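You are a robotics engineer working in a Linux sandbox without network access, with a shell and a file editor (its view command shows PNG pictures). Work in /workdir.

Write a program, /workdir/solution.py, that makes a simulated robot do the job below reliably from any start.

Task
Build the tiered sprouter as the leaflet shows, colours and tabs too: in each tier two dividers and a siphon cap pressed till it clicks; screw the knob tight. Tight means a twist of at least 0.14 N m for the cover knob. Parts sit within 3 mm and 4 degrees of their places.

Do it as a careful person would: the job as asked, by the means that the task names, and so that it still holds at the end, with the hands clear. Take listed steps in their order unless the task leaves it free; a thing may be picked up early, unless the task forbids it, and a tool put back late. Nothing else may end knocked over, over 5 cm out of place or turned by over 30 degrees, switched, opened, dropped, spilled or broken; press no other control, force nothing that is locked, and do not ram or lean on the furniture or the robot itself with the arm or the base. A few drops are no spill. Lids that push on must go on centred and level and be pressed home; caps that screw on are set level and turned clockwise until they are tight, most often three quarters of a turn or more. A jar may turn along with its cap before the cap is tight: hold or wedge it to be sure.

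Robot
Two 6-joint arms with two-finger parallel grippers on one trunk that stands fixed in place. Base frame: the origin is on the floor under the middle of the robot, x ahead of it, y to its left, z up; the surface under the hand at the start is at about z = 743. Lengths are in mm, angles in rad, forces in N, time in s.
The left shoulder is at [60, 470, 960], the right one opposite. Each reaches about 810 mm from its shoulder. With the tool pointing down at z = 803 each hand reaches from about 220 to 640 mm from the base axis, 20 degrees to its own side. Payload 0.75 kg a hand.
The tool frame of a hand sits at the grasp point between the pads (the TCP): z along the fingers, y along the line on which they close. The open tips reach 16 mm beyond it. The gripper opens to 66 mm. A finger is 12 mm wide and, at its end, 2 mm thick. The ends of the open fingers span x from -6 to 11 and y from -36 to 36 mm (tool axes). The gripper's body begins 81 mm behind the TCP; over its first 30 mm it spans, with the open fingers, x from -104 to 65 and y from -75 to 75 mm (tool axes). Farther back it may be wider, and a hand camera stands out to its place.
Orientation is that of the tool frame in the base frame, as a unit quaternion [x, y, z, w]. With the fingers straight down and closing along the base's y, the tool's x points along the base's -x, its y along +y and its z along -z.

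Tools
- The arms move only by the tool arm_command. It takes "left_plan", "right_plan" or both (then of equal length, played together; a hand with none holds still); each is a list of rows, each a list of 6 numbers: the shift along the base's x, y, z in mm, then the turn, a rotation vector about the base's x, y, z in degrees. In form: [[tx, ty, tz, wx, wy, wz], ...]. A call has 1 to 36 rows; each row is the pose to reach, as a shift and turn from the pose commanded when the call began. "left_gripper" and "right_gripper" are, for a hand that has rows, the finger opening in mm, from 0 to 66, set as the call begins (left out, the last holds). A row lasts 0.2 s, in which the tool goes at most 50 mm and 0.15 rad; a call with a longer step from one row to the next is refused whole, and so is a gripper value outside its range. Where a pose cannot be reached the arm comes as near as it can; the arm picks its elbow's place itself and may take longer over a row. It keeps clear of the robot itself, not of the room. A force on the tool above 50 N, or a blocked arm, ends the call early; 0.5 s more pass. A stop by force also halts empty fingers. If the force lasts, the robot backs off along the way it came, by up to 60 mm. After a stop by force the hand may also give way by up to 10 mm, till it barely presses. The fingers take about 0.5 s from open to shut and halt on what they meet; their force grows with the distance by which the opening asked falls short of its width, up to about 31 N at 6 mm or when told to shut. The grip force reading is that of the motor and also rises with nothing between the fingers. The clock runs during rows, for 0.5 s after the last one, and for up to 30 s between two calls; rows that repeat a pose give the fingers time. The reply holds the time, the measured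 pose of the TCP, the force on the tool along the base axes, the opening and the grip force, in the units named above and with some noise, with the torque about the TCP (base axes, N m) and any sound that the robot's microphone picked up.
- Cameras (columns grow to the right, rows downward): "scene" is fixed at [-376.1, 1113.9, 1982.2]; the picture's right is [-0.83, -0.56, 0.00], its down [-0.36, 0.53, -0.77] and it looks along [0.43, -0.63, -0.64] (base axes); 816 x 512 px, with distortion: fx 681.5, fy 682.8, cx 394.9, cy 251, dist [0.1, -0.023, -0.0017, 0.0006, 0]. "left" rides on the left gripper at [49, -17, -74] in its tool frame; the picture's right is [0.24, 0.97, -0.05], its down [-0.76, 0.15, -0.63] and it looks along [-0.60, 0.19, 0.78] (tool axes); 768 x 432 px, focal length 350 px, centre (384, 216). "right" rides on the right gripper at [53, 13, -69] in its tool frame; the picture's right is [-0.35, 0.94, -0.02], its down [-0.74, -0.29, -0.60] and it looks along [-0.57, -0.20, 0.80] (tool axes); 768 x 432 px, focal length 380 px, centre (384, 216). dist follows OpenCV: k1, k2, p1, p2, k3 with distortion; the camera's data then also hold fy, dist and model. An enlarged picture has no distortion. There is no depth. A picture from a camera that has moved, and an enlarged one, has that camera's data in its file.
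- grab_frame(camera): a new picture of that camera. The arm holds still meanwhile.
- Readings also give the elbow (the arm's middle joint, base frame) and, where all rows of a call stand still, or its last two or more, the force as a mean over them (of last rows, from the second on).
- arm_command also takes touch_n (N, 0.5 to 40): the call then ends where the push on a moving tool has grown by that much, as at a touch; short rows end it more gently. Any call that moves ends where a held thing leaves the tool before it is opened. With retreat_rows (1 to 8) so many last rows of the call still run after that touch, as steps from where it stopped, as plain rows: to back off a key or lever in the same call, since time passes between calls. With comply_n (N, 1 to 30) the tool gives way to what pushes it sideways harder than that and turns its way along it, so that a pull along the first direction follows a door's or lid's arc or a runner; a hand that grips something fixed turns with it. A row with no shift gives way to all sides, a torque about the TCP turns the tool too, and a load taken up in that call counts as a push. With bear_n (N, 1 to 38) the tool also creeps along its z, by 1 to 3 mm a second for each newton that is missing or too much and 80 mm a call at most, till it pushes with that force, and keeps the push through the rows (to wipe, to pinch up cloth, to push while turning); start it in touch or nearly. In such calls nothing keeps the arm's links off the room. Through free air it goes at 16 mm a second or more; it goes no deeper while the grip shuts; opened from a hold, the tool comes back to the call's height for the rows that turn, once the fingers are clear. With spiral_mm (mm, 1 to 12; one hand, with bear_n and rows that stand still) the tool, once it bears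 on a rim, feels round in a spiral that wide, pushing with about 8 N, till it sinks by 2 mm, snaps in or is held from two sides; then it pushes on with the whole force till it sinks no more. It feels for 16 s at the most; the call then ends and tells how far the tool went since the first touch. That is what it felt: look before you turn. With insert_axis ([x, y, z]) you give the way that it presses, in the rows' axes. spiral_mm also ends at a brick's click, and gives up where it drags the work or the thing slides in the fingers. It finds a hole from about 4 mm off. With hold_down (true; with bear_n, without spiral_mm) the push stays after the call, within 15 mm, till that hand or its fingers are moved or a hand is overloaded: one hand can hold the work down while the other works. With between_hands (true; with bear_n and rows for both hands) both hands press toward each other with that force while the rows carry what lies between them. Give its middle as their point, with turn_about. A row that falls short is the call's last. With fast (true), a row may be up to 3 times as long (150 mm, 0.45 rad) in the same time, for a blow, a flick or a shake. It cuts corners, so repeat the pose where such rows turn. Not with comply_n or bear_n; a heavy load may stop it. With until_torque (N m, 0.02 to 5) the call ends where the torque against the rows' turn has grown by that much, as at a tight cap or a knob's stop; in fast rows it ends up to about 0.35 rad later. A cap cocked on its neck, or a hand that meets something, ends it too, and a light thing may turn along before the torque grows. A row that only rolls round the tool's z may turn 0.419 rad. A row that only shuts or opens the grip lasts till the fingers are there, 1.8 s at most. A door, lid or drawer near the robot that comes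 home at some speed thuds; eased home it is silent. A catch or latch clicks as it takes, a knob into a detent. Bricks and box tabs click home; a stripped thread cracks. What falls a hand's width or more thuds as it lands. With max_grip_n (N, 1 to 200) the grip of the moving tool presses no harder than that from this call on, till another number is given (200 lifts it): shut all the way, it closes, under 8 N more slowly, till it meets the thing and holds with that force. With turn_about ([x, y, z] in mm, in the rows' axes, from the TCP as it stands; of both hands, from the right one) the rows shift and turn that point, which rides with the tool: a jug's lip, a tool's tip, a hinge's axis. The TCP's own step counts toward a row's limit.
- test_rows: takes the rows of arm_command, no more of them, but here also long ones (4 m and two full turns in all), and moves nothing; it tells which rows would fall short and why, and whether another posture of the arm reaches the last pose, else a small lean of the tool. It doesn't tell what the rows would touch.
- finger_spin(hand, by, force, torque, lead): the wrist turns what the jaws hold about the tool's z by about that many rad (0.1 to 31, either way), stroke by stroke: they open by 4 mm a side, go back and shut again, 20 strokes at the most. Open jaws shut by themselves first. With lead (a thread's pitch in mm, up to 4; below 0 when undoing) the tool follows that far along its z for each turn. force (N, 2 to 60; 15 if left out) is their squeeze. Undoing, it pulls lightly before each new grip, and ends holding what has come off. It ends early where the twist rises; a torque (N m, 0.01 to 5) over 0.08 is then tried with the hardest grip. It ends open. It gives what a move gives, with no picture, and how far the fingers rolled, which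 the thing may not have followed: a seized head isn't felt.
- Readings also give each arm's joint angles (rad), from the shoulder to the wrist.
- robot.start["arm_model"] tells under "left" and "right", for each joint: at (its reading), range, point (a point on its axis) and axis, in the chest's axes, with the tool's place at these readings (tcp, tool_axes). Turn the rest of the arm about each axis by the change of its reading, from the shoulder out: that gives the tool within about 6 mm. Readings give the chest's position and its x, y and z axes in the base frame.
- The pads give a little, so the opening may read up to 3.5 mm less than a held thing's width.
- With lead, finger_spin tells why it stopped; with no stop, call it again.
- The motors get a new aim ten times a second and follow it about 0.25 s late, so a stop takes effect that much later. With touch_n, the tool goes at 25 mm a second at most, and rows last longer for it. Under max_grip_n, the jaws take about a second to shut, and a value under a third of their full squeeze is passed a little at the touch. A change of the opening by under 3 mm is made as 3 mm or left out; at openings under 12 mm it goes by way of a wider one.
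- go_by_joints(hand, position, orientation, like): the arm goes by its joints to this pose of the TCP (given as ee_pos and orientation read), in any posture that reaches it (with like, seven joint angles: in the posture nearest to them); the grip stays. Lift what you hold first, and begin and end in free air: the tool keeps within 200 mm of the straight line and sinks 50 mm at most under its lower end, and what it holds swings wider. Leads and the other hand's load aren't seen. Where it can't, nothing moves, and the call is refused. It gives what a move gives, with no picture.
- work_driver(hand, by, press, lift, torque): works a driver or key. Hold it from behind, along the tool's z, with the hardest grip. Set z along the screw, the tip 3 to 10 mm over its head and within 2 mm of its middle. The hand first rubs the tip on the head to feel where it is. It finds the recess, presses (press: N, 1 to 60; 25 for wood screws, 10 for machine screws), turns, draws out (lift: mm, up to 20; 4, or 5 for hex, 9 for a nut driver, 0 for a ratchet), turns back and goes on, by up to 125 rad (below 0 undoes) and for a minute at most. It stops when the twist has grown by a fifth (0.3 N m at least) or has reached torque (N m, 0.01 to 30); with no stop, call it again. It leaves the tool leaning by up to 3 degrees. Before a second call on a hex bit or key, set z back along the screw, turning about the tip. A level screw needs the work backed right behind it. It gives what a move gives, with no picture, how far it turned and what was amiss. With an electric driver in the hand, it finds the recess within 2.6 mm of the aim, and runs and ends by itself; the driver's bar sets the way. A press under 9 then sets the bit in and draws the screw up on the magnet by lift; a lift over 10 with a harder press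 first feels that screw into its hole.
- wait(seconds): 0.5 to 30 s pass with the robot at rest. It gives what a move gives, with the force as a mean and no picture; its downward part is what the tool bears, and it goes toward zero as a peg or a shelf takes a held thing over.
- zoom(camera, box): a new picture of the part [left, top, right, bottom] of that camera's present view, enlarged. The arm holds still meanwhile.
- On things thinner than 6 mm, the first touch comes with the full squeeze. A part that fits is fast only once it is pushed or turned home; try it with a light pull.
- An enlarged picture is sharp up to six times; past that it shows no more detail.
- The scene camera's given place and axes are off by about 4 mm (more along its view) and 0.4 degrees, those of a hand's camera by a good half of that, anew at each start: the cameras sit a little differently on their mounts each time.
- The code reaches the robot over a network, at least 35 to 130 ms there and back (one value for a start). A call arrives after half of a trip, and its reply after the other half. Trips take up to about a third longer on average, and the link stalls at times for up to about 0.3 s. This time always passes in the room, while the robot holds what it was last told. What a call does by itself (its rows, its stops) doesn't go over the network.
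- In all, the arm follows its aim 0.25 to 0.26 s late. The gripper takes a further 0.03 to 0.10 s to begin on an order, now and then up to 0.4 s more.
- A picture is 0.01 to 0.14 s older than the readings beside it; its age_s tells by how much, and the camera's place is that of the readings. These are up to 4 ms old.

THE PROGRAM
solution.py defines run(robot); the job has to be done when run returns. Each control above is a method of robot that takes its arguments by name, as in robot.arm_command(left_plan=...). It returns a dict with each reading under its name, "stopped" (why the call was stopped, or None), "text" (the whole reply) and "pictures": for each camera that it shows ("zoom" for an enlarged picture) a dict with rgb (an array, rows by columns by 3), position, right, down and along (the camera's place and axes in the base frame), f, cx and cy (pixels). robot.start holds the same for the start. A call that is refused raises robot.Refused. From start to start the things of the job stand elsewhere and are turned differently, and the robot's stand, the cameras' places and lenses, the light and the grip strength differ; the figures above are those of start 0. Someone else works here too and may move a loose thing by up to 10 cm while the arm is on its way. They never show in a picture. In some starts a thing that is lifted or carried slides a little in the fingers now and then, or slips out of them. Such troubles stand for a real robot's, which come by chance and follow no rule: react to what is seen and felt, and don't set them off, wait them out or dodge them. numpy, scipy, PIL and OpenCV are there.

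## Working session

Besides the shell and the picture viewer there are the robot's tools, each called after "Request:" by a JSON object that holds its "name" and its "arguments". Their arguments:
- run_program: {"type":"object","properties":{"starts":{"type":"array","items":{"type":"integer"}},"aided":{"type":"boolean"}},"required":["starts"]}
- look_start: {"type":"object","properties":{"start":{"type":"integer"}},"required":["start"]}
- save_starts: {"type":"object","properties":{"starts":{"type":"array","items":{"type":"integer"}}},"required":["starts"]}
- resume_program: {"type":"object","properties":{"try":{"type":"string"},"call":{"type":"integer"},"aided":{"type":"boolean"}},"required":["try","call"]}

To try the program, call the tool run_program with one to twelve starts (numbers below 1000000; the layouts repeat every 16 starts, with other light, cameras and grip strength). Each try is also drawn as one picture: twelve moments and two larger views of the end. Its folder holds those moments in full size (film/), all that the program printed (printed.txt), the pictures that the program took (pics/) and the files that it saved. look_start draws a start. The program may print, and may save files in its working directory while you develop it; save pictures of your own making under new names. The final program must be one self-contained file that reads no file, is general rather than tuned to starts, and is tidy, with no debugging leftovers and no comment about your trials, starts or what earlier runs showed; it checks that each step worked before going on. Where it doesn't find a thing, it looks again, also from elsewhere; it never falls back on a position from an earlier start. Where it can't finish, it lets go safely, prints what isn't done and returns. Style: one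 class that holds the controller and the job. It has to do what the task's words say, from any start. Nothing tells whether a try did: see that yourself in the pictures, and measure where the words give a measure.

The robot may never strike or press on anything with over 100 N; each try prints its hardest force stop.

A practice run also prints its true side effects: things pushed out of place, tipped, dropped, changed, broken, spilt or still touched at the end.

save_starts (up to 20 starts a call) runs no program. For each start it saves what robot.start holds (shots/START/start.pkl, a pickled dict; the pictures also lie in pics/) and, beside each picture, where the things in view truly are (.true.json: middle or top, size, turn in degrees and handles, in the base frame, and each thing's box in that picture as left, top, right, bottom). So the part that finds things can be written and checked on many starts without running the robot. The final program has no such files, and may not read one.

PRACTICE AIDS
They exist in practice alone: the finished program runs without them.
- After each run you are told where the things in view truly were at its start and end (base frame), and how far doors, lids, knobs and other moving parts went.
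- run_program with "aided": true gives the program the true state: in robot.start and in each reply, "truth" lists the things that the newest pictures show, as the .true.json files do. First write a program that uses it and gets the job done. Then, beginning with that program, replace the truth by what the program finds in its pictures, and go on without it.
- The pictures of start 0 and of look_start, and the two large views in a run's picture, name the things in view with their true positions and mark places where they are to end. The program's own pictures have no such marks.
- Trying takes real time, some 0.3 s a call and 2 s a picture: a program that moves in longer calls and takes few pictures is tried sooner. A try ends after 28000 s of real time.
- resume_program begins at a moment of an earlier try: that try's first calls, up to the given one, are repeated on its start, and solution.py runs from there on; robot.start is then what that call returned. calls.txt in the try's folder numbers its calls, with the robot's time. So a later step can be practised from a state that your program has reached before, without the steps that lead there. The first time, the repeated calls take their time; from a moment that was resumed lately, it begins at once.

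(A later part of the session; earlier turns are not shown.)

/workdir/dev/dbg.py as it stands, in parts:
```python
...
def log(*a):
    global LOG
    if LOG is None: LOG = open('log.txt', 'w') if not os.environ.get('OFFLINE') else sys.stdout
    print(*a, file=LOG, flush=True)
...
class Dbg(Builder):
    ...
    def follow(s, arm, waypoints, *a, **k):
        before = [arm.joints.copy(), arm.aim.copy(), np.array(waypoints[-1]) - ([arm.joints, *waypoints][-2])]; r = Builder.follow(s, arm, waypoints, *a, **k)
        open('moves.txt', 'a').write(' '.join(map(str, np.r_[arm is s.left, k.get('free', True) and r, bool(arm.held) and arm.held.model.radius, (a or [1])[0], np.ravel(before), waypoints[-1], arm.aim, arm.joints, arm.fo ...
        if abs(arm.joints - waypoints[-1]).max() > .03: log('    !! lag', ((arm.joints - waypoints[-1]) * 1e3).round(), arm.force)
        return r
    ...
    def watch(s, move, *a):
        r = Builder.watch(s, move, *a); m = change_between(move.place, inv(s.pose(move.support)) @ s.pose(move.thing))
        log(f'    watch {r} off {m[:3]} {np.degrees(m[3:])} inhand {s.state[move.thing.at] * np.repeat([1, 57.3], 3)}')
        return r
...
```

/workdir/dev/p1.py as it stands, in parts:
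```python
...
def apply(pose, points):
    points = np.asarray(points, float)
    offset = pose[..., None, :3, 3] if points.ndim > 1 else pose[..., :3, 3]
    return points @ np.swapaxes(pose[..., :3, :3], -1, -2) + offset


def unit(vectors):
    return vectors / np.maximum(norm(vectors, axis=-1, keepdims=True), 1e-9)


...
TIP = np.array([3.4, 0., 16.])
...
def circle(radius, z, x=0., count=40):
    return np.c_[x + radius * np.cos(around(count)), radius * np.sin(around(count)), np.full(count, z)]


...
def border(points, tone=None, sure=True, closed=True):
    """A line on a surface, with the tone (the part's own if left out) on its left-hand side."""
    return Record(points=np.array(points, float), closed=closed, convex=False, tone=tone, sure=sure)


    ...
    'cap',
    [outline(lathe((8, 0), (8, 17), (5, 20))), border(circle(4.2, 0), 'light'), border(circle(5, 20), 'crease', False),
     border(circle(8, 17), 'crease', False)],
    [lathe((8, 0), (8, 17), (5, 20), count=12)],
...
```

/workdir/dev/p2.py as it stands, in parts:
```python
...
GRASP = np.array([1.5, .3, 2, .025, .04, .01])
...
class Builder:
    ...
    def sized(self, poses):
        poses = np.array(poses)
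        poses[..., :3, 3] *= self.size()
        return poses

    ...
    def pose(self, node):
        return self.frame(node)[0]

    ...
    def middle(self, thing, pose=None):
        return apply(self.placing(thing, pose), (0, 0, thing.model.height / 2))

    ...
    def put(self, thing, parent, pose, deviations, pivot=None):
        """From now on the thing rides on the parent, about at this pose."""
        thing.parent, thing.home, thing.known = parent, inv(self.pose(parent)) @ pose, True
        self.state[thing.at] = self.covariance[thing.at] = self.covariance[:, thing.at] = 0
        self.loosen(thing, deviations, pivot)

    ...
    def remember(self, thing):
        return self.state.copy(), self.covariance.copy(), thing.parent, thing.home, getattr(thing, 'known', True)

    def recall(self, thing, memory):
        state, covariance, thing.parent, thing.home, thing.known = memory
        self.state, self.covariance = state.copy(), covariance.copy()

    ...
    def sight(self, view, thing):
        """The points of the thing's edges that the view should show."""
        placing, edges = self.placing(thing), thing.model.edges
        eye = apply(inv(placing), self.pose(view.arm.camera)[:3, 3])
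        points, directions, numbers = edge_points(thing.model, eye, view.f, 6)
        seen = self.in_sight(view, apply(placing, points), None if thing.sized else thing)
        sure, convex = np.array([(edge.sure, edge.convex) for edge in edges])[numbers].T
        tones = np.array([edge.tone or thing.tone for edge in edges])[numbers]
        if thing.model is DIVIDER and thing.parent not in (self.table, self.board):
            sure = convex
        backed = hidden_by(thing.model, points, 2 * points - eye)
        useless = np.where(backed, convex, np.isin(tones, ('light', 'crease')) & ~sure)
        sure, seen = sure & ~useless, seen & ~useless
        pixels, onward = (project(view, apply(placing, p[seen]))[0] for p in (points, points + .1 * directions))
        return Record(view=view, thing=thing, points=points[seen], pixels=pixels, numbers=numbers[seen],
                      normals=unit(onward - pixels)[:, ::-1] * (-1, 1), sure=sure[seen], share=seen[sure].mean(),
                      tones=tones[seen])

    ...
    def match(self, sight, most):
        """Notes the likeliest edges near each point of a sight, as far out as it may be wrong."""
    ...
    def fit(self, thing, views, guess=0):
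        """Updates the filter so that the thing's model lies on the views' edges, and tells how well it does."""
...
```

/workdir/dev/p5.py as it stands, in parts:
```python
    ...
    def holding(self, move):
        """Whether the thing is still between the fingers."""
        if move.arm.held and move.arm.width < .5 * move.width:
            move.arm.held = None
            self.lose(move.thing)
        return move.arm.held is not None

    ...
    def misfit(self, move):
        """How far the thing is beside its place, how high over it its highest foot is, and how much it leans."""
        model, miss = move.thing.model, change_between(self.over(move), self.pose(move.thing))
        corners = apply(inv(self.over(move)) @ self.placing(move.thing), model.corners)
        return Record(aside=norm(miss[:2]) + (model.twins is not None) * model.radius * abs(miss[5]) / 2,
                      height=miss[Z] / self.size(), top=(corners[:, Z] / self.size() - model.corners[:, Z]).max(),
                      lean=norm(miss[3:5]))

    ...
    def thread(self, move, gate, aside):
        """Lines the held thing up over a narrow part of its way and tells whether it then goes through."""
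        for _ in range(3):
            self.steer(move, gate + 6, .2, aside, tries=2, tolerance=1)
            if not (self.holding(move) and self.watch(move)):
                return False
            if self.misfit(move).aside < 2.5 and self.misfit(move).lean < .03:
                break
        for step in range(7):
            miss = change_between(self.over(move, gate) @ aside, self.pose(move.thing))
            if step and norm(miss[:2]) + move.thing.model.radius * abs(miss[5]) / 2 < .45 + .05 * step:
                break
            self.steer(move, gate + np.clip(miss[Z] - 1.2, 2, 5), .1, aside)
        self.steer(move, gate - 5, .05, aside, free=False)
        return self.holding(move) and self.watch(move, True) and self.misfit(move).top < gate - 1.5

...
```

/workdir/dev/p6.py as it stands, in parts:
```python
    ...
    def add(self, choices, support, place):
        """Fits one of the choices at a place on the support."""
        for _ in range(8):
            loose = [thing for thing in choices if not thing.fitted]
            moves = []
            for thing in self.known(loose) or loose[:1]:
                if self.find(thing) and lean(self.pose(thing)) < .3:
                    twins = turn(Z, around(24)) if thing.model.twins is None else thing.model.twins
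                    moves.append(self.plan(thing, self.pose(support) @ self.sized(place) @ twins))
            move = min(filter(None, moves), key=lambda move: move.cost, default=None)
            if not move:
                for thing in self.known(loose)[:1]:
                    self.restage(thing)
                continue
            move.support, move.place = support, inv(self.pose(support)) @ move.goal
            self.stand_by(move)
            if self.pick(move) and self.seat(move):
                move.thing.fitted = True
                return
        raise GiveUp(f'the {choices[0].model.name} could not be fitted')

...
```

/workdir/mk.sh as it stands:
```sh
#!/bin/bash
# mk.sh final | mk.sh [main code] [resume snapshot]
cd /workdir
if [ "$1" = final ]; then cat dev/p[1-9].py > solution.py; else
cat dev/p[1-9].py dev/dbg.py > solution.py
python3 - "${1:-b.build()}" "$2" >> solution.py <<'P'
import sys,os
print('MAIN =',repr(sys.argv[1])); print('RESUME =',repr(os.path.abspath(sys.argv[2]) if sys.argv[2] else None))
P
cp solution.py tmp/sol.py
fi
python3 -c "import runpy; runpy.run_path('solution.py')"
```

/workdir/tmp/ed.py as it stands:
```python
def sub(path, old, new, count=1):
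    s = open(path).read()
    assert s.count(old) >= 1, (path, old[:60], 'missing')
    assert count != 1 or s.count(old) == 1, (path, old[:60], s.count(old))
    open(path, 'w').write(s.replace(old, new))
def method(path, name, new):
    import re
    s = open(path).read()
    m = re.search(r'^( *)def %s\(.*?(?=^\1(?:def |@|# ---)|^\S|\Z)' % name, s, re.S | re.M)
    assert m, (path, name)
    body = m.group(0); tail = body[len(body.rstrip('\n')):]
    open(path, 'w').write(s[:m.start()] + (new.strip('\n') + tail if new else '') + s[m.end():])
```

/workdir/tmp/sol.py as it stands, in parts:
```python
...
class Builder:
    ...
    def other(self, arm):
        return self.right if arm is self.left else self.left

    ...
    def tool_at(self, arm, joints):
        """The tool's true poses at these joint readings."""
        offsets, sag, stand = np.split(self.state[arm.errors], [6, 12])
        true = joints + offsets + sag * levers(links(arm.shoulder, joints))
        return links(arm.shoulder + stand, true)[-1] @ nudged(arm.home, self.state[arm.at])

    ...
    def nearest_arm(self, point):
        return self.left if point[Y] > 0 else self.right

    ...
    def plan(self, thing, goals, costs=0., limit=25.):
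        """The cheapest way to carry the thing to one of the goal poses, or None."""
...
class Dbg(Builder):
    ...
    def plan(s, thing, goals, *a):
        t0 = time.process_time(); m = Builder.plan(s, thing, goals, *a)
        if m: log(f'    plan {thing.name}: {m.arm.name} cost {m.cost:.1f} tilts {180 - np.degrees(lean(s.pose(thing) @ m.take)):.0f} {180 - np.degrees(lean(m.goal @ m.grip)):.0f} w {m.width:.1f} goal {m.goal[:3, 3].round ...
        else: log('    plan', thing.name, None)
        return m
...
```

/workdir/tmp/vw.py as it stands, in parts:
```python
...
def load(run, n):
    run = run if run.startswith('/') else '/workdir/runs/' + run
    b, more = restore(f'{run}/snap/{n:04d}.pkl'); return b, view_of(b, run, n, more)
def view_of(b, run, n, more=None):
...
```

View /workdir/tmp/a.png

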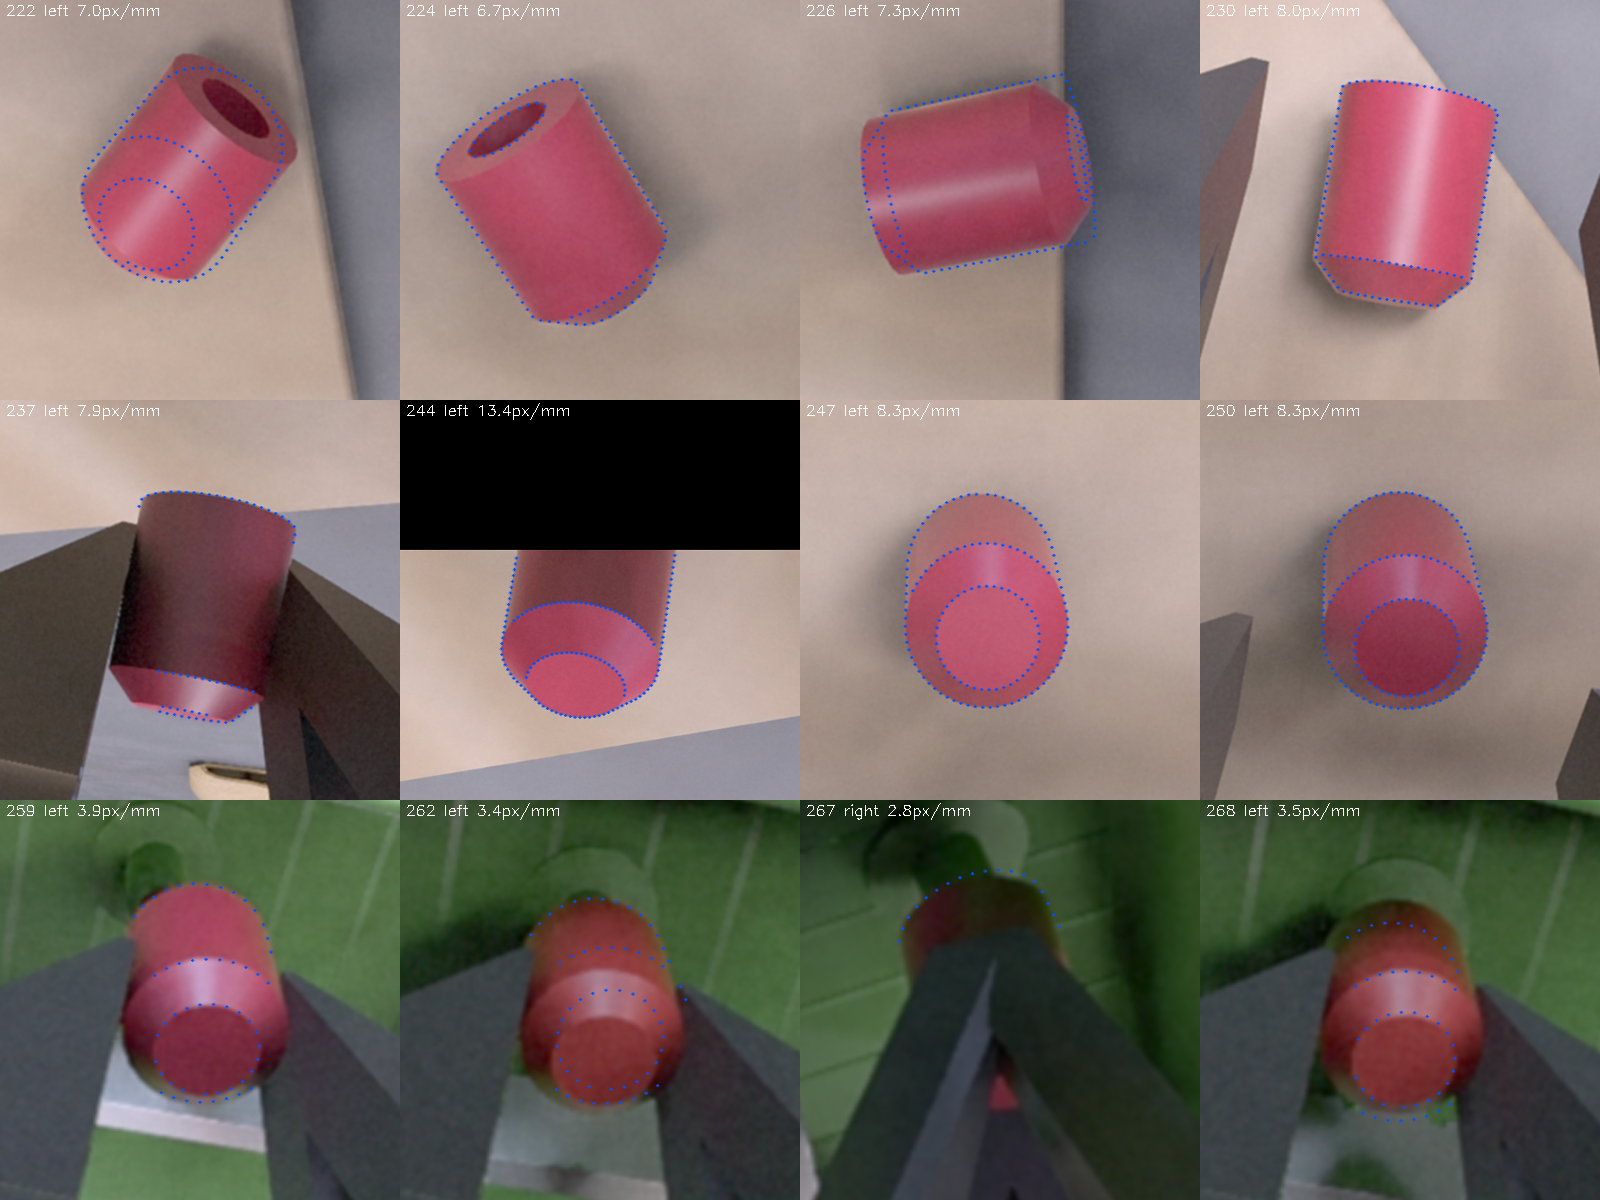

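```bash
cd /workdir && cat > tmp/e.py <<'E'
import sys; sys.path.insert(0,'/workdir/tmp')
from ed import *
p='dev/p1.py'
sub(p,"""border(circle(4.2, 0), 'light'), border(circle(5, 20), 'crease', False),
     border(circle(8, 17), 'crease', False)],""","""border(circle(4.3, 0), 'light'), border(circle(5, 20), 'crease'),
     border(circle(8, 17), 'crease')],""")
sub('dev/p2.py',"np.isin(tones, ('light', 'crease')) & ~sure","(tones == 'light') & ~sure | (tones == 'crease')")
E
python3 tmp/e.py && ./mk.sh && cd tmp && cat > t2.py <<'E'
from vw import *
run='021_start0'
for pair in [(258,259),(261,262),(267,268),(271,272),(275,276),(284,285)]:
    b,v=load(run,pair[1]); w=view_of(b,run,pair[0]); t=b.left.held
    for views in ([v],[w,v]):
        m=b.remember(t); b.state[t.at]=0; b.put(t,b.left,b.pose(t),GRASP,apply(b.pose(b.left),TIP)); b.fit(t,views); print('     ',b.state[t.at]*np.repeat([1,57.3],3)); b.recall(t,m)
E
python3 t2.py
```

```text
  #[259] l siphon cap 1: q 0.81 sc 0.82 sh 0.56 su 0 at [305.  65. 832.] err [2.8 0.1 0.2] tilt 1.0/0
      [ 0.7 -0.1 -0.8  0.2  0.7  0. ]
  #[258, 259] rl siphon cap 1: q 0.71 sc 0.76 sh 0.56 su 1 at [304.  65. 832.] err [2.4 0.2 0.5] tilt 0.8/0
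      [ 0.8 -0.1 -1.1  0.1  0.5  0. ]
  #[262] l siphon cap 1: q 0.84 sc 0.87 sh 0.54 su 0 at [307.  60. 819.] err [ 2.3 -0.4  0.9] tilt 7.1/7
      [ 0.5 -0.1 -1.  -0.1  0.1 -0. ]
  #[261, 262] rl siphon cap 1: q 0.86 sc 0.88 sh 0.53 su 1 at [307.  60. 819.] err [ 2.1 -0.2  0.9] tilt 7.1/7
      [ 0.6 -0.1 -1.  -0.1  0.1  0. ]
  #[268] l siphon cap 1: q 0.65 sc 0.69 sh 0.53 su 1 at [308.  59. 812.] err [ 2.3 -0.2  0.7] tilt 7.7/7
      [ 0.6 -0.  -1.1 -0.3  0.1  0. ]
  #[267, 268] rl siphon cap 1: q 0.51 sc 0.57 sh 0.53 su 1 at [308.  59. 812.] err [ 2.2 -0.2  0.9] tilt 7.7/7
      [ 0.7 -0.  -1.3 -0.3  0.1  0. ]
  #[272] l siphon cap 1: q 0.85 sc 0.86 sh 0.53 su 0 at [307.  60. 818.] err [ 2.1 -0.9  0.1] tilt 7.9/8
      [ 0.5 -0.  -0.9 -0.1  0.1 -0. ]
  #[271, 272] rl siphon cap 1: q 0.84 sc 0.86 sh 0.53 su 2 at [307.  60. 819.] err [ 1.7 -0.7  0.7] tilt 7.9/8
      [ 0.7 -0.1 -1.3 -0.2  0.1  0. ]
  #[276] l siphon cap 1: q 0.68 sc 0.70 sh 0.52 su 1 at [308.  59. 812.] err [ 2.5 -0.3  0.8] tilt 7.5/7
      [ 0.6 -0.  -1.2 -0.2  0.  -0. ]
  #[275, 276] rl siphon cap 1: q 0.52 sc 0.58 sh 0.53 su 1 at [308.  59. 812.] err [ 2.3 -0.2  0.9] tilt 8.1/7
      [ 0.9 -0.1 -1.3 -0.2  0.6 -0. ]
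  #[285] l siphon cap 1: q 0.62 sc 0.66 sh 0.53 su 1 at [309.  60. 810.] err [ 3.1 -1.3  0.2] tilt 6.5/8
      [-0.1 -0.1 -0.9  0.  -1.5  0. ]
  #[284, 285] rl siphon cap 1: q 0.55 sc 0.59 sh 0.53 su 1 at [309.  60. 811.] err [ 2.5 -1.   0.8] tilt 8.4/8
      [ 0.8 -0.1 -1.4 -0.2  0.4  0. ]
```

```bash
cd /workdir && cat > tmp/e.py <<'E'
import sys; sys.path.insert(0,'/workdir/tmp')
from ed import *
sub('dev/p6.py',"""                    moves.append(self.plan(thing, self.pose(support) @ self.sized(place) @ twins))""",
"""                    goals = self.pose(support) @ self.sized(place) @ twins
                    watcher = self.other(self.nearest_arm(self.middle(thing)))
                    hiding = (unit(goals[:, :2, 3] - watcher.shoulder[:2]) * goals[:, :2, Y]).sum(1) ** 2
                    moves.append(self.plan(thing, goals, hiding * (thing.model.twins is None)))""")
E
python3 tmp/e.py && ./mk.sh "
for step in list(b.steps())[3:4]: b.add(*step)" runs/021_start0/snap/add_0220.pkl
```

```text
(no output)
```

Request:
{"name": "resume_program", "arguments": {"try": "021_start0", "call": 220, "aided": true}}

```text
start 0: the program ran to its end; ended at 547 s after 176 calls; force stops 0; side effects: st siphon2 is still touched; picture: runs/022_start0/film.png
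truly, at the start (base frame, mm): sprouter base middle [462.0, 69.0, 765.0], turned 125.0 degrees; green tier middle [489.0, 279.0, 772.0], turned 101.0 degrees; bed divider middle [414.0, -337.0, 764.0], turned 106.0 degrees; bed divider middle [419.0, -367.0, 764.0], turned 97.0 degrees; yellow tier middle [376.0, -219.0, 772.0], turned 115.0 degrees; bed divider middle [417.0, -414.0, 764.0], turned 99.0 degrees; bed divider middle [555.0, -330.0, 764.0], turned 99.0 degrees; orange tier middle [534.0, -190.0, 772.0], turned -73.0 degrees; bed divider middle [554.0, -377.0, 764.0], turned 105.0 degrees; bed divider middle [570.0, -402.0, 764.0], turned 101.0 degrees; sprouter cover middle [358.0, 253.0, 767.0], turned -78.0 degrees; siphon cap middle [483.0, 399.0, 760.0], turned -14.0 degrees; siphon cap middle [481.0, 463.0, 760.0], turned 129.0 degrees; siphon cap middle [340.0, 431.0, 760.0], turned -74.0 degrees; cover knob middle [285.0, 352.0, 761.0], turned -162.0 degrees; divider board middle [467.0, -269.0, 753.0], turned -81.0 degrees
truly, at the end (base frame, mm): sprouter base middle [349.0, 39.0, 765.0], turned 151.0 degrees; green tier middle [340.0, 43.0, 800.0], turned 151.0 degrees; bed divider middle [414.0, -337.0, 764.0], turned 106.0 degrees; bed divider middle [327.0, 50.0, 800.0], turned 151.0 degrees; yellow tier middle [376.0, -219.0, 772.0], turned 115.0 degrees; bed divider middle [369.0, 27.0, 800.0], turned 151.0 degrees; bed divider middle [555.0, -329.0, 764.0], turned 99.0 degrees; orange tier middle [534.0, -190.0, 772.0], turned -73.0 degrees; bed divider middle [554.0, -377.0, 764.0], turned 105.0 degrees; bed divider middle [570.0, -401.0, 764.0], turned 101.0 degrees; sprouter cover middle [359.0, 253.0, 767.0], turned -78.0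 degrees; siphon cap middle [487.0, 395.0, 759.0], turned -63.0 degrees; siphon cap middle [480.0, 461.0, 759.0], turned -153.0 degrees; siphon cap middle [392.0, 422.0, 806.0], turned -92.0 degrees; cover knob middle [287.0, 352.0, 761.0], turned -163.0 degrees; siphon board middle [415.0, 314.0, 748.0], turned -79.0 degrees
**k)
  File "solution.py", line 1496, in seat
    raise GiveUp(f'the {thing.name} does not go in')
<run_path>.GiveUp: the siphon cap 1 does not go in
```

```bash
cd /workdir && sed -n 1,130p runs/022_start0/log.txt | grep -v "green tier: q"| cut -c1-150
```

```text
#220 t=0 cpu=0 add ['siphon cap 1', 'siphon cap 2', 'siphon cap 3'] green tier [50.0, 0.0, 10.0]
#220 t=0 cpu=0 inspect siphon cap 1
#220 t=0 cpu=0 view_from left [338.47, 427.88, 767.54] 170 62 -0.15
  #[222] l siphon cap 1: q 0.32 sc 0.35 sh 0.82 su 13 at [335. 426. 769.] err [-2.8 -2.1 10. ] tilt 9.8/89
  #[222] l siphon cap 1: q 0.89 sc 0.92 sh 1.00 su 0 at [339. 425. 761.] err [ 1.1 -3.   2.3] tilt 88.7/89
  #[222] l siphon cap 1: q 0.23 sc 0.30 sh 1.00 su 5 at [333. 426. 770.] err [-5.1 -1.8 10.5] tilt 174.9/89
  #[222] l siphon cap 1: q 0.65 sc 0.72 sh 0.83 su 2 at [338. 427. 760.] err [-0.4 -1.5  0.9] tilt 93.2/89
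#222 t=341 cpu=1 inspect siphon cap 2
#222 t=341 cpu=1 view_from left [488.53, 395.56, 754.91] 170 62 -0.17
  #[224] l siphon cap 2: q 0.34 sc 0.36 sh 0.82 su 30 at [482. 393. 769.] err [-1.8 -1.5  9.9] tilt 15.3/89
  #[224] l siphon cap 2: q 0.98 sc 0.98 sh 1.00 su 0 at [486. 393. 763.] err [ 1.6 -2.5  3.7] tilt 89.0/89
  #[224] l siphon cap 2: q 0.45 sc 0.47 sh 1.00 su 34 at [484. 393. 763.] err [ 0.3 -2.5  4.5] tilt 163.7/89
  #[224] l siphon cap 2: q 0.75 sc 0.79 sh 0.84 su 11 at [487. 391. 758.] err [ 2.6 -4.1 -1. ] tilt 99.0/89
#224 t=344 cpu=1 inspect siphon cap 3
#224 t=344 cpu=1 view_from left [482.56, 460.0, 759.82] 170 62 -0.02
  #[226] l siphon cap 3: q 0.26 sc 0.28 sh 0.81 su 9 at [483. 461. 754.] err [ 6.4 -0.  -4.7] tilt 7.3/89
  #[226] l siphon cap 3: q 0.87 sc 0.91 sh 0.83 su 0 at [479. 458. 763.] err [ 1.6 -3.   3.6] tilt 88.9/89
  #[226] l siphon cap 3: q 0.24 sc 0.27 sh 1.00 su 2 at [481. 461. 759.] err [ 4.  -0.5  0. ] tilt 176.7/89
  #[226] l siphon cap 3: q 0.43 sc 0.51 sh 1.00 su 2 at [479. 457. 763.] err [ 1.7 -3.8  4.1] tilt 93.2/89
#226 t=346 cpu=1 restage siphon cap 1
    plan siphon cap 1: left cost 4.0 tilts 38 43 w 15.9 goal [392. 420. 754.] lean 8 yaw 60 cpu 0.4
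#226 t=346 cpu=2 pick .
  #[228] l siphon cap 1: q 0.96 sc 0.97 sh 0.83 su 0 at [339. 425. 762.] err [ 1.4 -2.6  2.7] tilt 88.6/89
    glide x2 off [ 0.1 -0.2 -0.7] [-0.4 -0.3  0. ] F [-4.3  0.6  0.9] w 30.0
  #[231] l siphon cap 1: q 0.94 sc 0.96 sh 0.83 su 0 at [340. 425. 762.] err [ 1.6 -2.6  2.8] tilt 88.7/89
    glide x1 off [-0.7 -0.1  0.5] [-0.6  0.1 -0.2] F [-5.9  1.4  2.8] w 30.0
    #233 grip (0,) w 14.9 N 31.3 F [-5.9  1.6  2.4]
    glide x1 off [-0.8  0.3 -1.4] [0.4 0.6 0.1] F [-0.9  0.2 -4.6] w 14.9
#234 t=358 cpu=2 set_down . [392.0, 420.0, 753.0]
  #[236] l siphon cap 1: q 0.97 sc 0.98 sh 0.45 su 1 at [393. 422. 783.] err [ 1.3 -1.3  2.5] tilt 7.7/8
    glide x1 off [-0.  -0.4  0.1] [-0.2 -0.1  0.2] F [ 2.1 -1.9  1.2] w 14.9
    glide x1 off [1.2 0.  2.1] [-0.1 -0.7  0.1] F [-0.1 -1.2  7.3] w 14.9
#238 t=366 cpu=2 let_go . frame 7 [392.0, 420.0, 753.0] [3.0, 3.0, 1.5, 0.0, 0.0, 0.05]
    #240 grip (np.float64(29.913393406090364),) w 29.7 N 0.0 F [-1.   0.   0.1]
    glide x1 off [-2.2  0.8 -1.3] [0.2 0.3 0.3] F [ 2.5 -0.9 -5.9] w 29.7
    #242 grip (66.0,) w 65.7 N 0.0 F [-2.2  1.4  1.1]
  #[243] l siphon cap 1: q 0.92 sc 0.94 sh 0.58 su 0 at [393. 419. 764.] err [ 1.  -1.6  1.5] tilt 0.0/0
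    plan siphon cap 1: left cost 2.6 tilts 0 0 w 15.9 goal [306.  61. 791.] lean 0 yaw -44 cpu 0.3
#243 t=373 cpu=2 view_from right [349.6, 36.84, 810.8] 310 40 1.05
#244 t=376 cpu=2 pick .
  #[246] l siphon cap 1: q 0.82 sc 0.83 sh 0.81 su 1 at [393. 418. 764.] err [ 1.4 -2.9  1.8] tilt 0.1/0
    glide x2 off [ 0.2 -0.4 -0.4] [-0.4  0.1 -0. ] F [ 0.4 -0.6  1. ] w 29.7
  #[249] l siphon cap 1: q 0.78 sc 0.82 sh 0.82 su 0 at [394. 418. 764.] err [ 1.7 -2.5  1.9] tilt 0.1/0
    glide x1 off [-0.  -0.1  0.1] [-0.   0.6 -0.1] F [-0.1 -1.3  2.8] w 29.7
    #251 grip (0,) w 14.9 N 30.9 F [0.2 0.  4.1]
    glide x1 off [-1.3  0.3 -1.3] [-0.  -0.2  0. ] F [ 2.4 -0.9 -3.9] w 14.9
#252 t=389 cpu=2 seat .
  #[255, 256] rl siphon cap 1: q 0.75 sc 0.79 sh 0.52 su 0 at [306.  63. 833.] err [ 1.8 -0.1  1.7] tilt 0.0/0
    watch True off [ 1.2 -1.6 31.7] [-0.  -0.1 -0.3] inhand [-0.2 -0.2 -0.2  0.3 -0.3 -0. ]
#256 t=393 cpu=3 thread . 12 [0.0, 0.0, 0.0]
    glide x1 off [0.7 0.1 0.4] [0.1 0.1 0.1] F [0.2 0.5 2.4] w 14.9
  #[258, 259] rl siphon cap 1: q 0.64 sc 0.73 sh 0.51 su 0 at [307.  61. 819.] err [ 1.6 -0.8  1.2] tilt 0.4/0
    watch True off [-0.5 -0.6 18.4] [-0.1 -0.   0.1] inhand [-0.2 -0.2 -0.3  0.2 -0.4 -0. ]
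    glide x1 off [-0.6 -0.1 -1. ] [0.2 0.4 0.2] F [-1.9  4.2  1.6] w 14.9
    glide x1 off [-0.1 -0.8  1. ] [-0.   0.3 -0.1] F [-0.6  0.6  1.4] w 14.9
    glide x1 off [ 0.1 -0.6  0.3] [ 0.   0.3 -0.1] F [-0.9  0.8  2.3] w 14.9
    glide x1 off [1.2 0.1 0.6] [ 0.2 -0.1 -0.2] F [ 1.1 -1.1  1.4] w 14.9
    glide x1 off [-0.1 -0.2  0.5] [ 0.2  0.2 -0.1] F [ 2.9 -3.2  1.9] w 14.9
    glide x1 off [ 0.7 -0.6  1.3] [ 0.2  0.2 -0.1] F [0.5 0.2 1.7] w 14.9
  #[266, 267] rl siphon cap 1: q 0.40 sc 0.47 sh 0.49 su 1 at [306.  61. 809.] err [ 2.2 -0.3  1.1] tilt 2.6/0
  searched  #[266, 267] rl siphon cap 1: q 0.41 sc 0.48 sh 0.49 su 1 at [306.  61. 809.] err [ 2.2 -0.3  1.2] tilt 2.5/0
    watch False off [-0.7  0.1  8.3] [-0.1 -0.3 -0.1] inhand [-0.2 -0.2 -0.3  0.2 -0.4 -0. ]
  #267 thread FAILED
#267 t=403 cpu=4 thread . 12 [0.0, 0.0, 0.0]
    glide x1 off [-0.9  0.4  0.2] [ 0.2  0.3 -0. ] F [ 2.6 -4.4 -2.2] w 14.9
  #[269, 270] rl siphon cap 1: q 0.63 sc 0.71 sh 0.51 su 0 at [305.  61. 819.] err [ 1.9 -0.5  1.2] tilt 0.2/0
    watch True off [ 0.5  1.  18.5] [-0.  -0.2  0. ] inhand [-0.1 -0.2 -0.5  0.1 -0.6 -0. ]
    glide x1 off [ 0.6  0.2 -0.9] [ 0.5 -0.1  0.1] F [-1.3  4.   1.2] w 14.9
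    glide x1 off [-0.6  0.1 -0.5] [0.5 0.3 0. ] F [-2.6  4.6  0.7] w 14.9
    glide x1 off [ 0.2 -1.   0.4] [0.1 0.1 0.1] F [ 2.2 -1.3  0.9] w 14.9
    glide x1 off [-0.6  0.2  0.6] [0.5 0.3 0.1] F [-1.1  3.  -0.3] w 14.9
    glide x1 off [-0.1 -0.8  0.1] [0.2 0.1 0. ] F [ 1.5 -3.1  2.2] w 14.9
    glide x1 off [-0.1 -0.8  0.1] [0.2 0.1 0. ] F [ 1.3 -2.6  1.5] w 14.9
    glide x1 off [ 0.2 -0.5  1.4] [ 0.1 -0.  -0. ] F [ 1.  -1.9  1.5] w 14.9
  #[278, 279] rl siphon cap 1: q 0.40 sc 0.48 sh 0.49 su 0 at [306.  62. 809.] err [ 1.8 -0.4  1.4] tilt 1.0/0
  searched  #[278, 279] rl siphon cap 1: q 0.41 sc 0.48 sh 0.49 su 0 at [306.  62. 809.] err [ 1.8 -0.4  1.5] tilt 1.2/0
    watch False off [-0.4  0.3  8.3] [-0.1 -0.  -0. ] inhand [-0.1 -0.2 -0.5  0.1 -0.6 -0. ]
  #279 thread FAILED
#279 t=415 cpu=5 thread . 12 [0.0, 1.0, 0.0]
    glide x1 off [0.5 0.3 0. ] [ 0.1 -0.6 -0. ] F [ 3.2 -4.2 -3.7] w 14.9
  #[281, 282] rl siphon cap 1: q 0.65 sc 0.70 sh 0.51 su 0 at [307.  63. 819.] err [ 1.3 -0.8  1.8] tilt 0.8/1
    watch True off [-1.  -1.2 18. ] [-0.5  0.3 -0. ] inhand [-0.1 -0.2 -0.5  0.1 -0.5 -0. ]
    glide x1 off [0.4 0.3 1.3] [ 0.4 -0.4  0.1] F [0.1 1.3 1.8] w 14.9
    glide x1 off [0.4 0.3 1.2] [ 0.4 -0.4  0.1] F [-1.9  1.3  1.5] w 14.9
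    glide x1 off [0.3 0.4 0.4] [ 0.5 -0.3  0.1] F [-1.1  1.1  1.7] w 14.9
    glide x1 off [-0.9  0.2  0.2] [ 0.5 -0.1 -0.3] F [0.4 1.9 1.5] w 14.9
    glide x1 off [-1.1  0.4 -0.8] [ 0.6  0.  -0.3] F [-2.   2.2  2. ] w 14.9
    glide x1 off [-0.3 -0.7  0.3] [ 0.3 -0.2 -0.1] F [ 1.1 -1.3  1.8] w 14.9
    glide x1 off [ 1.3 -0.5  5.7] [ 0.3 -0.7  0. ] F [-2.2  2.9 10.5] w 14.9
  #[290, 291] rl siphon cap 1: q 0.46 sc 0.53 sh 0.49 su 1 at [308.  63. 813.] err [ 2.  -0.9  1.1] tilt 1.5/1
  searched  #[290, 291] rl siphon cap 1: q 0.48 sc 0.54 sh 0.53 su 1 at [308.  63. 813.] err [ 1.9 -1.   1.3] tilt 0.5/1
    watch True off [-1.3 -1.2 12.3] [-0.4 -0.5  0.1] inhand [ 0.2 -0.2  0.1  0.5  0.9 -0. ]
  #291 thread FAILED
#291 t=428 cpu=7 thread . 12 [0.0, -1.0, 0.0]
    glide x2 off [ 0.4 -0.2  1.4] [-0.3  0.4 -0.2] F [ 5.9 -7.5 -1.8] w 14.9
  #[294, 295] rl siphon cap 1: q 0.68 sc 0.74 sh 0.51 su 1 at [306.  62. 820.] err [ 2.  -0.4  1.4] tilt 0.9/1
    watch True off [-0.7  1.1 19.6] [ 0.3  0.5 -0.2] inhand [-0.  -0.1  0.   0.1  0.2 -0. ]
    glide x1 off [-0.3 -0.  -0.5] [-0.3  0.   0.4] F [-1.8  1.5  1.3] w 14.9
    glide x1 off [ 1.2 -0.5  3.9] [-0.4 -0.1 -0.1] F [-0.2  0.5  1.8] w 14.9
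  #[298, 299] rl siphon cap 1: q 0.43 sc 0.50 sh 0.48 su 2 at [306.  61. 811.] err [ 2.1 -0.7  4.2] tilt 1.3/0
  searched  #[298, 299] rl siphon cap 1: q 0.43 sc 0.51 sh 0.49 su 2 at [306.  61. 811.] err [ 2.1 -0.5  3.7] tilt 3.6/0
    watch False off [-1.1  1.1 10.8] [ 0.2  0.3 -0.1] inhand [-0.  -0.1  0.   0.1  0.2 -0. ]
  #299 thread FAILED
#299 t=435 cpu=8 thread . 12 [1.0, 0.0, 0.0]
    glide x1 off [-0.8  0.1 -0.9] [-0.3 -0.2 -0.1] F [ 1.9 -3.8 -4.3] w 14.9
  #[301, 302] rl siphon cap 1: q 0.54 sc 0.63 sh 0.51 su 1 at [306.  62. 818.] err [ 2.  -0.9  1. ] tilt 0.2/0
  searched  #[301, 302] rl siphon cap 1: q 0.55 sc 0.64 sh 0.52 su 0 at [306.  62. 818.] err [ 2.  -0.9  1. ] tilt 0.1/0
    watch True off [-0.4  0.6 17.1] [ 0.2 -0.5 -0.1] inhand [ 0.2 -0.1  0.   0.3  0.8 -0. ]
    glide x1 off [ 0.2  1.2 -0.9] [ 0.4  0.3 -0.1] F [-1.5  3.5  1.1] w 14.9
    glide x1 off [-0.2 -0.5  0.6] [-0.   0.4  0.1] F [-1.5  0.9  1.5] w 14.9
    glide x1 off [-0.5 -0.1 -0.8] [0.1 0.5 0.1] F [-2.   2.4  1.7] w 14.9
    glide x1 off [-0.1 -0.7 -0.2] [-0.   0.4  0.1] F [ 3.1 -5.5 -2.4] w 14.9
    glide x1 off [ 0.8  1.5 -0.3] [0.6 0.2 0.2] F [ 0.8  0.2 -2.1] w 14.9
    glide x1 off [ 0.4 -1.2 -0.1] [-0.2  0.3 -0.2] F [ 4.6 -6.7 -1. ] w 14.9
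    glide x1 off [ 0.4 -1.1 -0.1] [-0.2  0.3 -0. ] F [ 2.1 -4.5 -2. ] w 14.9
    glide x1 off [ 0.5 -0.9  5.5] [-0.1  0.3  0. ] F [-1.9  2.4  8.4] w 14.9
  #[311, 312] rl siphon cap 1: q 0.50 sc 0.59 sh 0.48 su 0 at [307.  61. 813.] err [ 2.1 -0.9  0.9] tilt 1.3/0
  searched  #[311, 312] rl siphon cap 1: q 0.49 sc 0.58 sh 0.49 su 0 at [307.  61. 813.] err [ 2.2 -0.9  0.9] tilt 1.4/0
    watch True off [-1.5  1.1 11.9] [-0.  -1.6  0. ] inhand [0.3 0.  0.3 0.1 1.4 0. ]
  #312 thread FAILED
#312 t=449 cpu=10 thread . 12 [-1.0, 0.0, 0.0]
```

```bash
cd /workdir && cat > tmp/e.py <<'E'
import sys; sys.path.insert(0,'/workdir/tmp')
from ed import *
sub('dev/p5.py',"""        return self.holding(move) and self.watch(move, True) and self.misfit(move).top < gate - 1.5""",
"""        if self.holding(move):
            self.watch(move, True)
        return self.holding(move) and self.misfit(move).top < gate - 1.5""")
sub('dev/dbg.py',"""        if abs(arm.joints - waypoints[-1]).max() > .03:""","""        if k.get('push'): log(f'    push {k["push"]}: moved {(s.pose(arm) - s.tool_at(arm, waypoints[-1]))[:3, 3]} z {s.pose(arm)[2, 3]:.1f} F {arm.force} w {arm.width}', {k: v for k, v in s.reply.items() if not k.startswith(('left', 'right', 'chest', 'text', 'truth', 'pictures', 'clock'))})
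        if abs(arm.joints - waypoints[-1]).max() > .03:""")
E
python3 tmp/e.py && ./mk.sh "
for step in list(b.steps())[3:8]: b.add(*step)" runs/021_start0/snap/add_0220.pkl
```

```text
(no output)
```

Request:
{"name": "resume_program", "arguments": {"try": "021_start0", "call": 220, "aided": true}}

```text
start 0: the program ran to its end; ended at 812 s after 373 calls; force stops 0; side effects: none; picture: runs/023_start0/film.png
truly, at the start (base frame, mm): sprouter base middle [462.0, 69.0, 765.0], turned 125.0 degrees; green tier middle [489.0, 279.0, 772.0], turned 101.0 degrees; bed divider middle [414.0, -337.0, 764.0], turned 106.0 degrees; bed divider middle [419.0, -367.0, 764.0], turned 97.0 degrees; yellow tier middle [376.0, -219.0, 772.0], turned 115.0 degrees; bed divider middle [417.0, -414.0, 764.0], turned 99.0 degrees; bed divider middle [555.0, -330.0, 764.0], turned 99.0 degrees; orange tier middle [534.0, -190.0, 772.0], turned -73.0 degrees; bed divider middle [554.0, -377.0, 764.0], turned 105.0 degrees; bed divider middle [570.0, -402.0, 764.0], turned 101.0 degrees; sprouter cover middle [358.0, 253.0, 767.0], turned -78.0 degrees; siphon cap middle [483.0, 399.0, 760.0], turned -14.0 degrees; siphon cap middle [481.0, 463.0, 760.0], turned 129.0 degrees; siphon cap middle [340.0, 431.0, 760.0], turned -74.0 degrees; cover knob middle [285.0, 352.0, 761.0], turned -162.0 degrees; divider board middle [467.0, -269.0, 753.0], turned -81.0 degrees
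truly, at the end (base frame, mm): sprouter base middle [349.0, 38.0, 765.0], turned 151.0 degrees; green tier middle [340.0, 41.0, 800.0], turned 151.0 degrees; bed divider middle [414.0, -337.0, 764.0], turned 106.0 degrees; bed divider middle [327.0, 48.0, 800.0], turned 151.0 degrees; yellow tier middle [357.0, 33.0, 834.0], turned -29.0 degrees; bed divider middle [369.0, 25.0, 800.0], turned 151.0 degrees; bed divider middle [328.0, 49.0, 834.0], turned 151.0 degrees; orange tier middle [534.0, -190.0, 772.0], turned -73.0 degrees; bed divider middle [370.0, 25.0, 834.0], turned 151.0 degrees; bed divider middle [570.0, -401.0, 764.0], turned 101.0 degrees; sprouter cover middle [360.0, 253.0, 767.0], turned -78.0 degrees; siphon cap middle [388.0, 419.0, 759.0], turned 88.0 degrees; siphon cap middle [481.0, 460.0, 759.0], turned -153.0 degrees; siphon cap middle [304.0, 61.0, 800.0], turned -130.0 degrees; cover knob middle [288.0, 352.0, 761.0], turned -163.0 degrees; siphon board middle [416.0, 314.0, 748.0], turned -79.0 degrees
 "solution.py", line 1564, in add
    raise GiveUp(f'the {choices[0].model.name} could not be fitted')
<run_path>.GiveUp: the cap could not be fitted
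```

```bash
cd /workdir && cat > tmp/lg.sh <<'E'
#!/bin/bash
# lg.sh run [from-call] [to-call] [level]: level 0 = steps only, 1 = + watch/push, 2 = all
f=$(ls -d /workdir/runs/$1*)/log.txt
awk -v a=${2:-0} -v b=${3:-99999} '{ if (match($0,/#\[?[0-9]+/)) { s=substr($0,RSTART,RLENGTH); gsub(/[^0-9]/,"",s); n=s+0 } if (n>=a && n<=b) print }' $f |
case ${4:-1} in 0) grep -v "^    glide\|: q \|^    watch\|view_from\| grip \|^    plan divider\|let_go\| park\| inspect";; 1) grep -v "^    glide\|: q \|view_from\|^    plan divider\|let_go\| park" | sed 's/inhand.*//';; *) cat;; esac | sed 's/np.float64//; s/cpu=[0-9]* //' | cut -c1-${W:-170}
E
chmod +x tmp/lg.sh; tmp/lg.sh 023 250 470
```

```text
    #251 grip (0,) w 14.9 N 30.9 F [-3.   0.   5.5]
#252 t=389 seat .
    watch True off [ 2.5 -0.6 31.1] [ 0.3 -0.3  0. ] 
#256 t=393 thread . 12 [0.0, 0.0, 0.0]
    watch True off [ 0.5  1.2 18.1] [ 0.3 -0.1  0.1] 
    watch False off [-0.9  0.4 11.1] [ 0.1 -0.   0.1] 
  #270 thread FAILED
#270 t=407 thread . 12 [0.0, 0.0, 0.0]
    watch True off [ 0.3 -0.5 18.3] [-0.1 -0.1 -0.1] 
    watch False off [-1.1  0.6 11.3] [ 0.2 -0.1  0. ] 
  #282 thread FAILED
#282 t=419 thread . 12 [0.0, 1.0, 0.0]
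    watch True off [-0.2 -1.8 18.1] [-0.3 -0.2  0.1] 
    watch False off [-0.1 -1.   6.9] [-0.2  0.  -0.2] 
    push 2: moved [ 0.6 -0.3  1.4] z 818.8 F [-2.   3.1  8.3] w 14.9 {'stopped': None}
    push 12: moved [ 0.1  0.1 -0.2] z 818.5 F [-1.5  0.8 14.5] w 14.9 {'stopped': None}
  #296 arm_command: None heard: snap
    push 20: moved [-0.2  0.5 -0.8] z 817.7 F [ 3.7 -5.3 23.5] w 14.9 {'stopped': None, 'heard': 'snap'}
    push 28: moved [ 0.1  0.3 -0.1] z 817.6 F [ 3.9 -6.  27.1] w 14.9 {'stopped': None}
    push 34: moved [-0.2  0.3 -1. ] z 816.7 F [  6.5 -10.3  28.2] w 14.9 {'stopped': None}
    #300 grip ((29.914017907833355),) w 30.0 N 0.1 F [ 1.8 -1.3  1.1]
    #302 grip (66.0,) w 66.0 N 0.0 F [ 1.1 -1.4  0.6]
    watch True off [ 0.4 -0.4  0.1] [0. 0. 0.] 
#304 t=449 add ['yellow tier'] green tier [0.0, 0.0, 34.0]
    plan yellow tier: right cost 2.1 tilts 0 0 w 2.4 goal [350.  37. 815.] lean 0 yaw -29 cpu 0.0
#306 t=456 pick .
    #314 grip (0,) w 2.3 N 31.3 F [1.5 1.4 0.1]
#315 t=470 seat .
    watch True off [ 1.8  1.8 26.3] [0.7 0.5 0.2] 
#319 t=476 thread . 6 [0.0, 0.0, 0.0]
    watch True off [ 1.   0.7 11.5] [ 0.5 -0.1  0.2] 
    watch True off [-0.5  0.9  0.6] [ 0.1 -0.  -0.2] 
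    push 2: moved [ 0.1 -0.5 -0.2] z 848.4 F [4.  5.2 9.1] w 2.3 {'stopped': None}
    #329 grip ((21.9871433176964),) w 22.4 N 0.0 F [ 0.4  0.  -0.2]
    #331 grip (66.0,) w 66.0 N 0.0 F [ 2.4  4.2 -2.2]
    watch True off [-0.5  0.2  0.2] [ 0.1  0.1 -0.3] 
#333 t=490 add . yellow tier [-24.0, 0.0, 8.0]
#335 t=497 pick .
#339 t=501 lose divider 1
  #339 pick FAILED
#340 t=503 pick .
    #346 grip (0,) w 3.0 N 31.1 F [-1.8  0.1  2.2]
#347 t=512 seat .
    watch True off [-1.4 -0.9 55.2] [ 0.2 -0.4  0.1] 
#351 t=516 thread . 32 [0.0, 0.0, 0.0]
    watch True off [ 0.  -0.2 36. ] [ 0.3 -0.9 -0.1] 
    watch True off [-0.  1. 31.] [ 0.5 -0.4  0.1] 
  #362 thread FAILED
#362 t=527 thread . 32 [0.0, 0.0, 0.0]
    watch True off [ 0.2  0.1 40. ] [ 0.1 -0.4 -0.1] 
    watch True off [ 0.  -0.6 25.9] [-0.2 -0.3 -0.3] 
#371 t=536 thread . 18 [0.0, 0.0, 0.0]
    watch True off [-0.   0.9 23.7] [ 0.  -0.3 -0.1] 
    watch True off [ 0.4  0.5 14.4] [-0.3 -0.4 -0.1] 
    push 2: moved [ 0.4  0.5 -0.4] z 848.8 F [ 3.1  6.2 12.1] w 3.0 {'stopped': None}
    #383 grip ((16.979555417414346),) w 16.8 N 0.0 F [ 2.2  3.9 -0.3]
    #385 grip (66.0,) w 65.3 N 0.2 F [ 0.6  1.5 -2.6]
    watch True off [0.4 1.1 0. ] [-0.1 -0.3 -0.1] 
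#387 t=552 add . yellow tier [24.0, 0.0, 8.0]
#389 t=559 pick .
    #395 grip (0,) w 3.0 N 30.6 F [3.7 0.1 4.6]
#396 t=568 seat .
    watch True off [-1.6 -0.9 55.9] [ 0.2 -0.2  0.2] 
#400 t=573 thread . 32 [0.0, 0.0, 0.0]
    watch True off [ 0.2  0.8 36.6] [ 0.3 -0.9 -0.1] 
    watch True off [ 0.3  2.2 31.8] [ 0.6 -1.   0. ] 
  #412 thread FAILED
#412 t=585 thread . 32 [0.0, 0.0, 0.0]
    watch True off [ 0.2  0.1 37.4] [ 0.  -1.   0.1] 
    watch True off [ 0.2  3.2 31.5] [ 1.  -0.4  0.2] 
  #423 thread FAILED
#423 t=596 thread . 32 [0.0, 1.0, 0.0]
    watch True off [ 0.4 -2.5 36. ] [-0.2 -0.4  0.1] 
    watch True off [ 0.7 -3.1 35.1] [-0.8 -0.3 -0.3] 
    watch True off [-0.5 -0.9 37.2] [-0.2 -0.1  0. ] 
    watch True off [ 0.6 -0.  28.6] [ 0.3 -0.5  0.1] 
#438 t=607 thread . 18 [0.0, 0.0, 0.0]
    watch True off [ 0.4 -0.6 23.1] [ 0.1 -0.5  0. ] 
    watch True off [ 0.2  0.9 13.9] [ 0.2 -0.3 -0.3] 
    push 2: moved [-0.1 -0.1 -0.2] z 848.2 F [-1.2 -1.5  5.1] w 3.0 {'stopped': None}
    #450 grip ((16.97975136412203),) w 16.8 N 0.1 F [-1.8 -2.3  0.1]
    #452 grip (66.0,) w 66.0 N 0.0 F [-2.  -3.1 -4. ]
    watch True off [ 0.  -0.1  0.1] [ 0.1 -0.2  0.1] 
#454 t=624 add ['siphon cap 1', 'siphon cap 2', 'siphon cap 3'] yellow tier [50.0, 0.0, 10.0]
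#454 t=624 restage siphon cap 2
    plan siphon cap 2: left cost 10.0 tilts 0 1 w 19.9 goal [456. 380. 761.] lean 90 yaw 150 cpu 0.4
#454 t=624 pick .
    #461 grip (0,) w 19.1 N 30.9 F [2.1 0.2 2.3]
#462 t=636 set_down . [456.0, 380.0, 761.0]
    #468 grip ((33.90238210022561),) w 34.3 N 0.0 F [-3.7  1.  -1. ]
    #470 grip (66.0,) w 66.0 N 0.0 F [ 3.4 -0.5  0.4]
```

```bash
cd /workdir && tmp/lg.sh 023 470 700 0; tmp/lg.sh 023 333 340 2
```

```text
#471 t=651 restage siphon cap 2
    plan siphon cap 2: left cost 9.8 tilts 0 0 w 15.9 goal [452. 380. 761.] lean 90 yaw 0 cpu 0.4
#471 t=651 pick .
#478 t=662 set_down . [452.0, 380.0, 761.0]
#487 t=675 restage siphon cap 2
    plan siphon cap 2: left cost 9.8 tilts 0 0 w 15.9 goal [412. 408. 761.] lean 90 yaw 0 cpu 0.4
#487 t=675 pick .
#495 t=685 set_down . [412.0, 408.0, 761.0]
#504 t=697 restage siphon cap 2
    plan siphon cap 2: left cost 9.6 tilts 0 0 w 15.9 goal [404. 412. 761.] lean 90 yaw 0 cpu 0.4
#504 t=697 pick .
#514 t=710 set_down . [404.0, 412.0, 761.0]
#523 t=722 restage siphon cap 2
    plan siphon cap 2: left cost 9.6 tilts 0 0 w 15.9 goal [400. 416. 761.] lean 90 yaw 0 cpu 0.4
#523 t=722 pick .
#530 t=730 set_down . [400.0, 416.0, 761.0]
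#539 t=742 restage siphon cap 2
    plan siphon cap 2: left cost 9.6 tilts 0 0 w 15.9 goal [400. 416. 761.] lean 90 yaw 0 cpu 0.3
#539 t=742 pick .
#548 t=754 set_down . [400.0, 416.0, 761.0]
#557 t=765 restage siphon cap 2
    plan siphon cap 2: left cost 9.6 tilts 0 0 w 15.9 goal [400. 416. 761.] lean 90 yaw 0 cpu 0.3
#557 t=765 pick .
#566 t=777 set_down . [400.0, 416.0, 761.0]
#575 t=788 restage siphon cap 2
    plan siphon cap 2: left cost 9.6 tilts 0 0 w 15.9 goal [400. 416. 761.] lean 90 yaw 0 cpu 0.4
#575 t=788 pick .
#584 t=800 set_down . [400.0, 416.0, 761.0]
Traceback (most recent call last):
  File "solution.py", line 1696, in run
    try: exec(MAIN, {**globals(), "b": b})
         ~~~~^^^^^^^^^^^^^^^^^^^^^^^^^^^^^
  File "<string>", line 2, in <module>
  File "solution.py", line 1681, in g
    r = f(s, *a, **k)
  File "solution.py", line 1564, in add
    raise GiveUp(f'the {choices[0].model.name} could not be fitted')
<run_path>.GiveUp: the cap could not be fitted

END 593 811.4 cpu 21.517202097
#333 t=490 add . yellow tier [-24.0, 0.0, 8.0]
    plan divider 1: right cost 2.0 tilts 8 8 w 4.0 goal [328.  48. 823.] lean 0 yaw 151 cpu 0.0
    plan divider 3: right cost 2.3 tilts 8 8 w 4.0 goal [328.  48. 823.] lean 0 yaw 151 cpu 0.0
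    plan divider 4: right cost 2.3 tilts 8 8 w 4.0 goal [328.  48. 823.] lean 0 yaw 151 cpu 0.0
    plan divider 5: right cost 2.2 tilts 8 8 w 4.0 goal [328.  48. 823.] lean 0 yaw 151 cpu 0.0
#333 t=490 park right
#334 t=495 view_from left [349.15, 36.61, 844.87] 310 40 -0.98
#335 t=497 pick .
  #[337] r divider 1: q 0.68 sc 0.84 sh 0.94 su 1 at [ 416. -336.  765.] err [2.2 0.5 0.9] yaw -0.3 tilt 0.0/0
    glide x1 off [0.1 0.3 0.2] [ 0.2  0.1 -0.2] F [ 2.4 -0.4  4.2] w 17.2
  #[339] r divider 1: q 0.45 sc 0.74 sh 1.00 su 0 at [ 416. -337.  765.] err [2.2 0.4 0.7] yaw -0.3 tilt 0.0/0
#339 t=501 lose divider 1
  #339 pick FAILED
    plan divider 3: right cost 2.3 tilts 8 8 w 4.0 goal [328.  48. 823.] lean 0 yaw 151 cpu 0.0
    plan divider 4: right cost 2.3 tilts 8 8 w 4.0 goal [328.  48. 823.] lean 0 yaw 151 cpu 0.0
    plan divider 5: right cost 2.2 tilts 8 8 w 4.0 goal [328.  48. 823.] lean 0 yaw 151 cpu 0.0
#339 t=501 view_from left [349.11, 36.58, 844.82] 310 40 -0.98
#340 t=503 pick .
```

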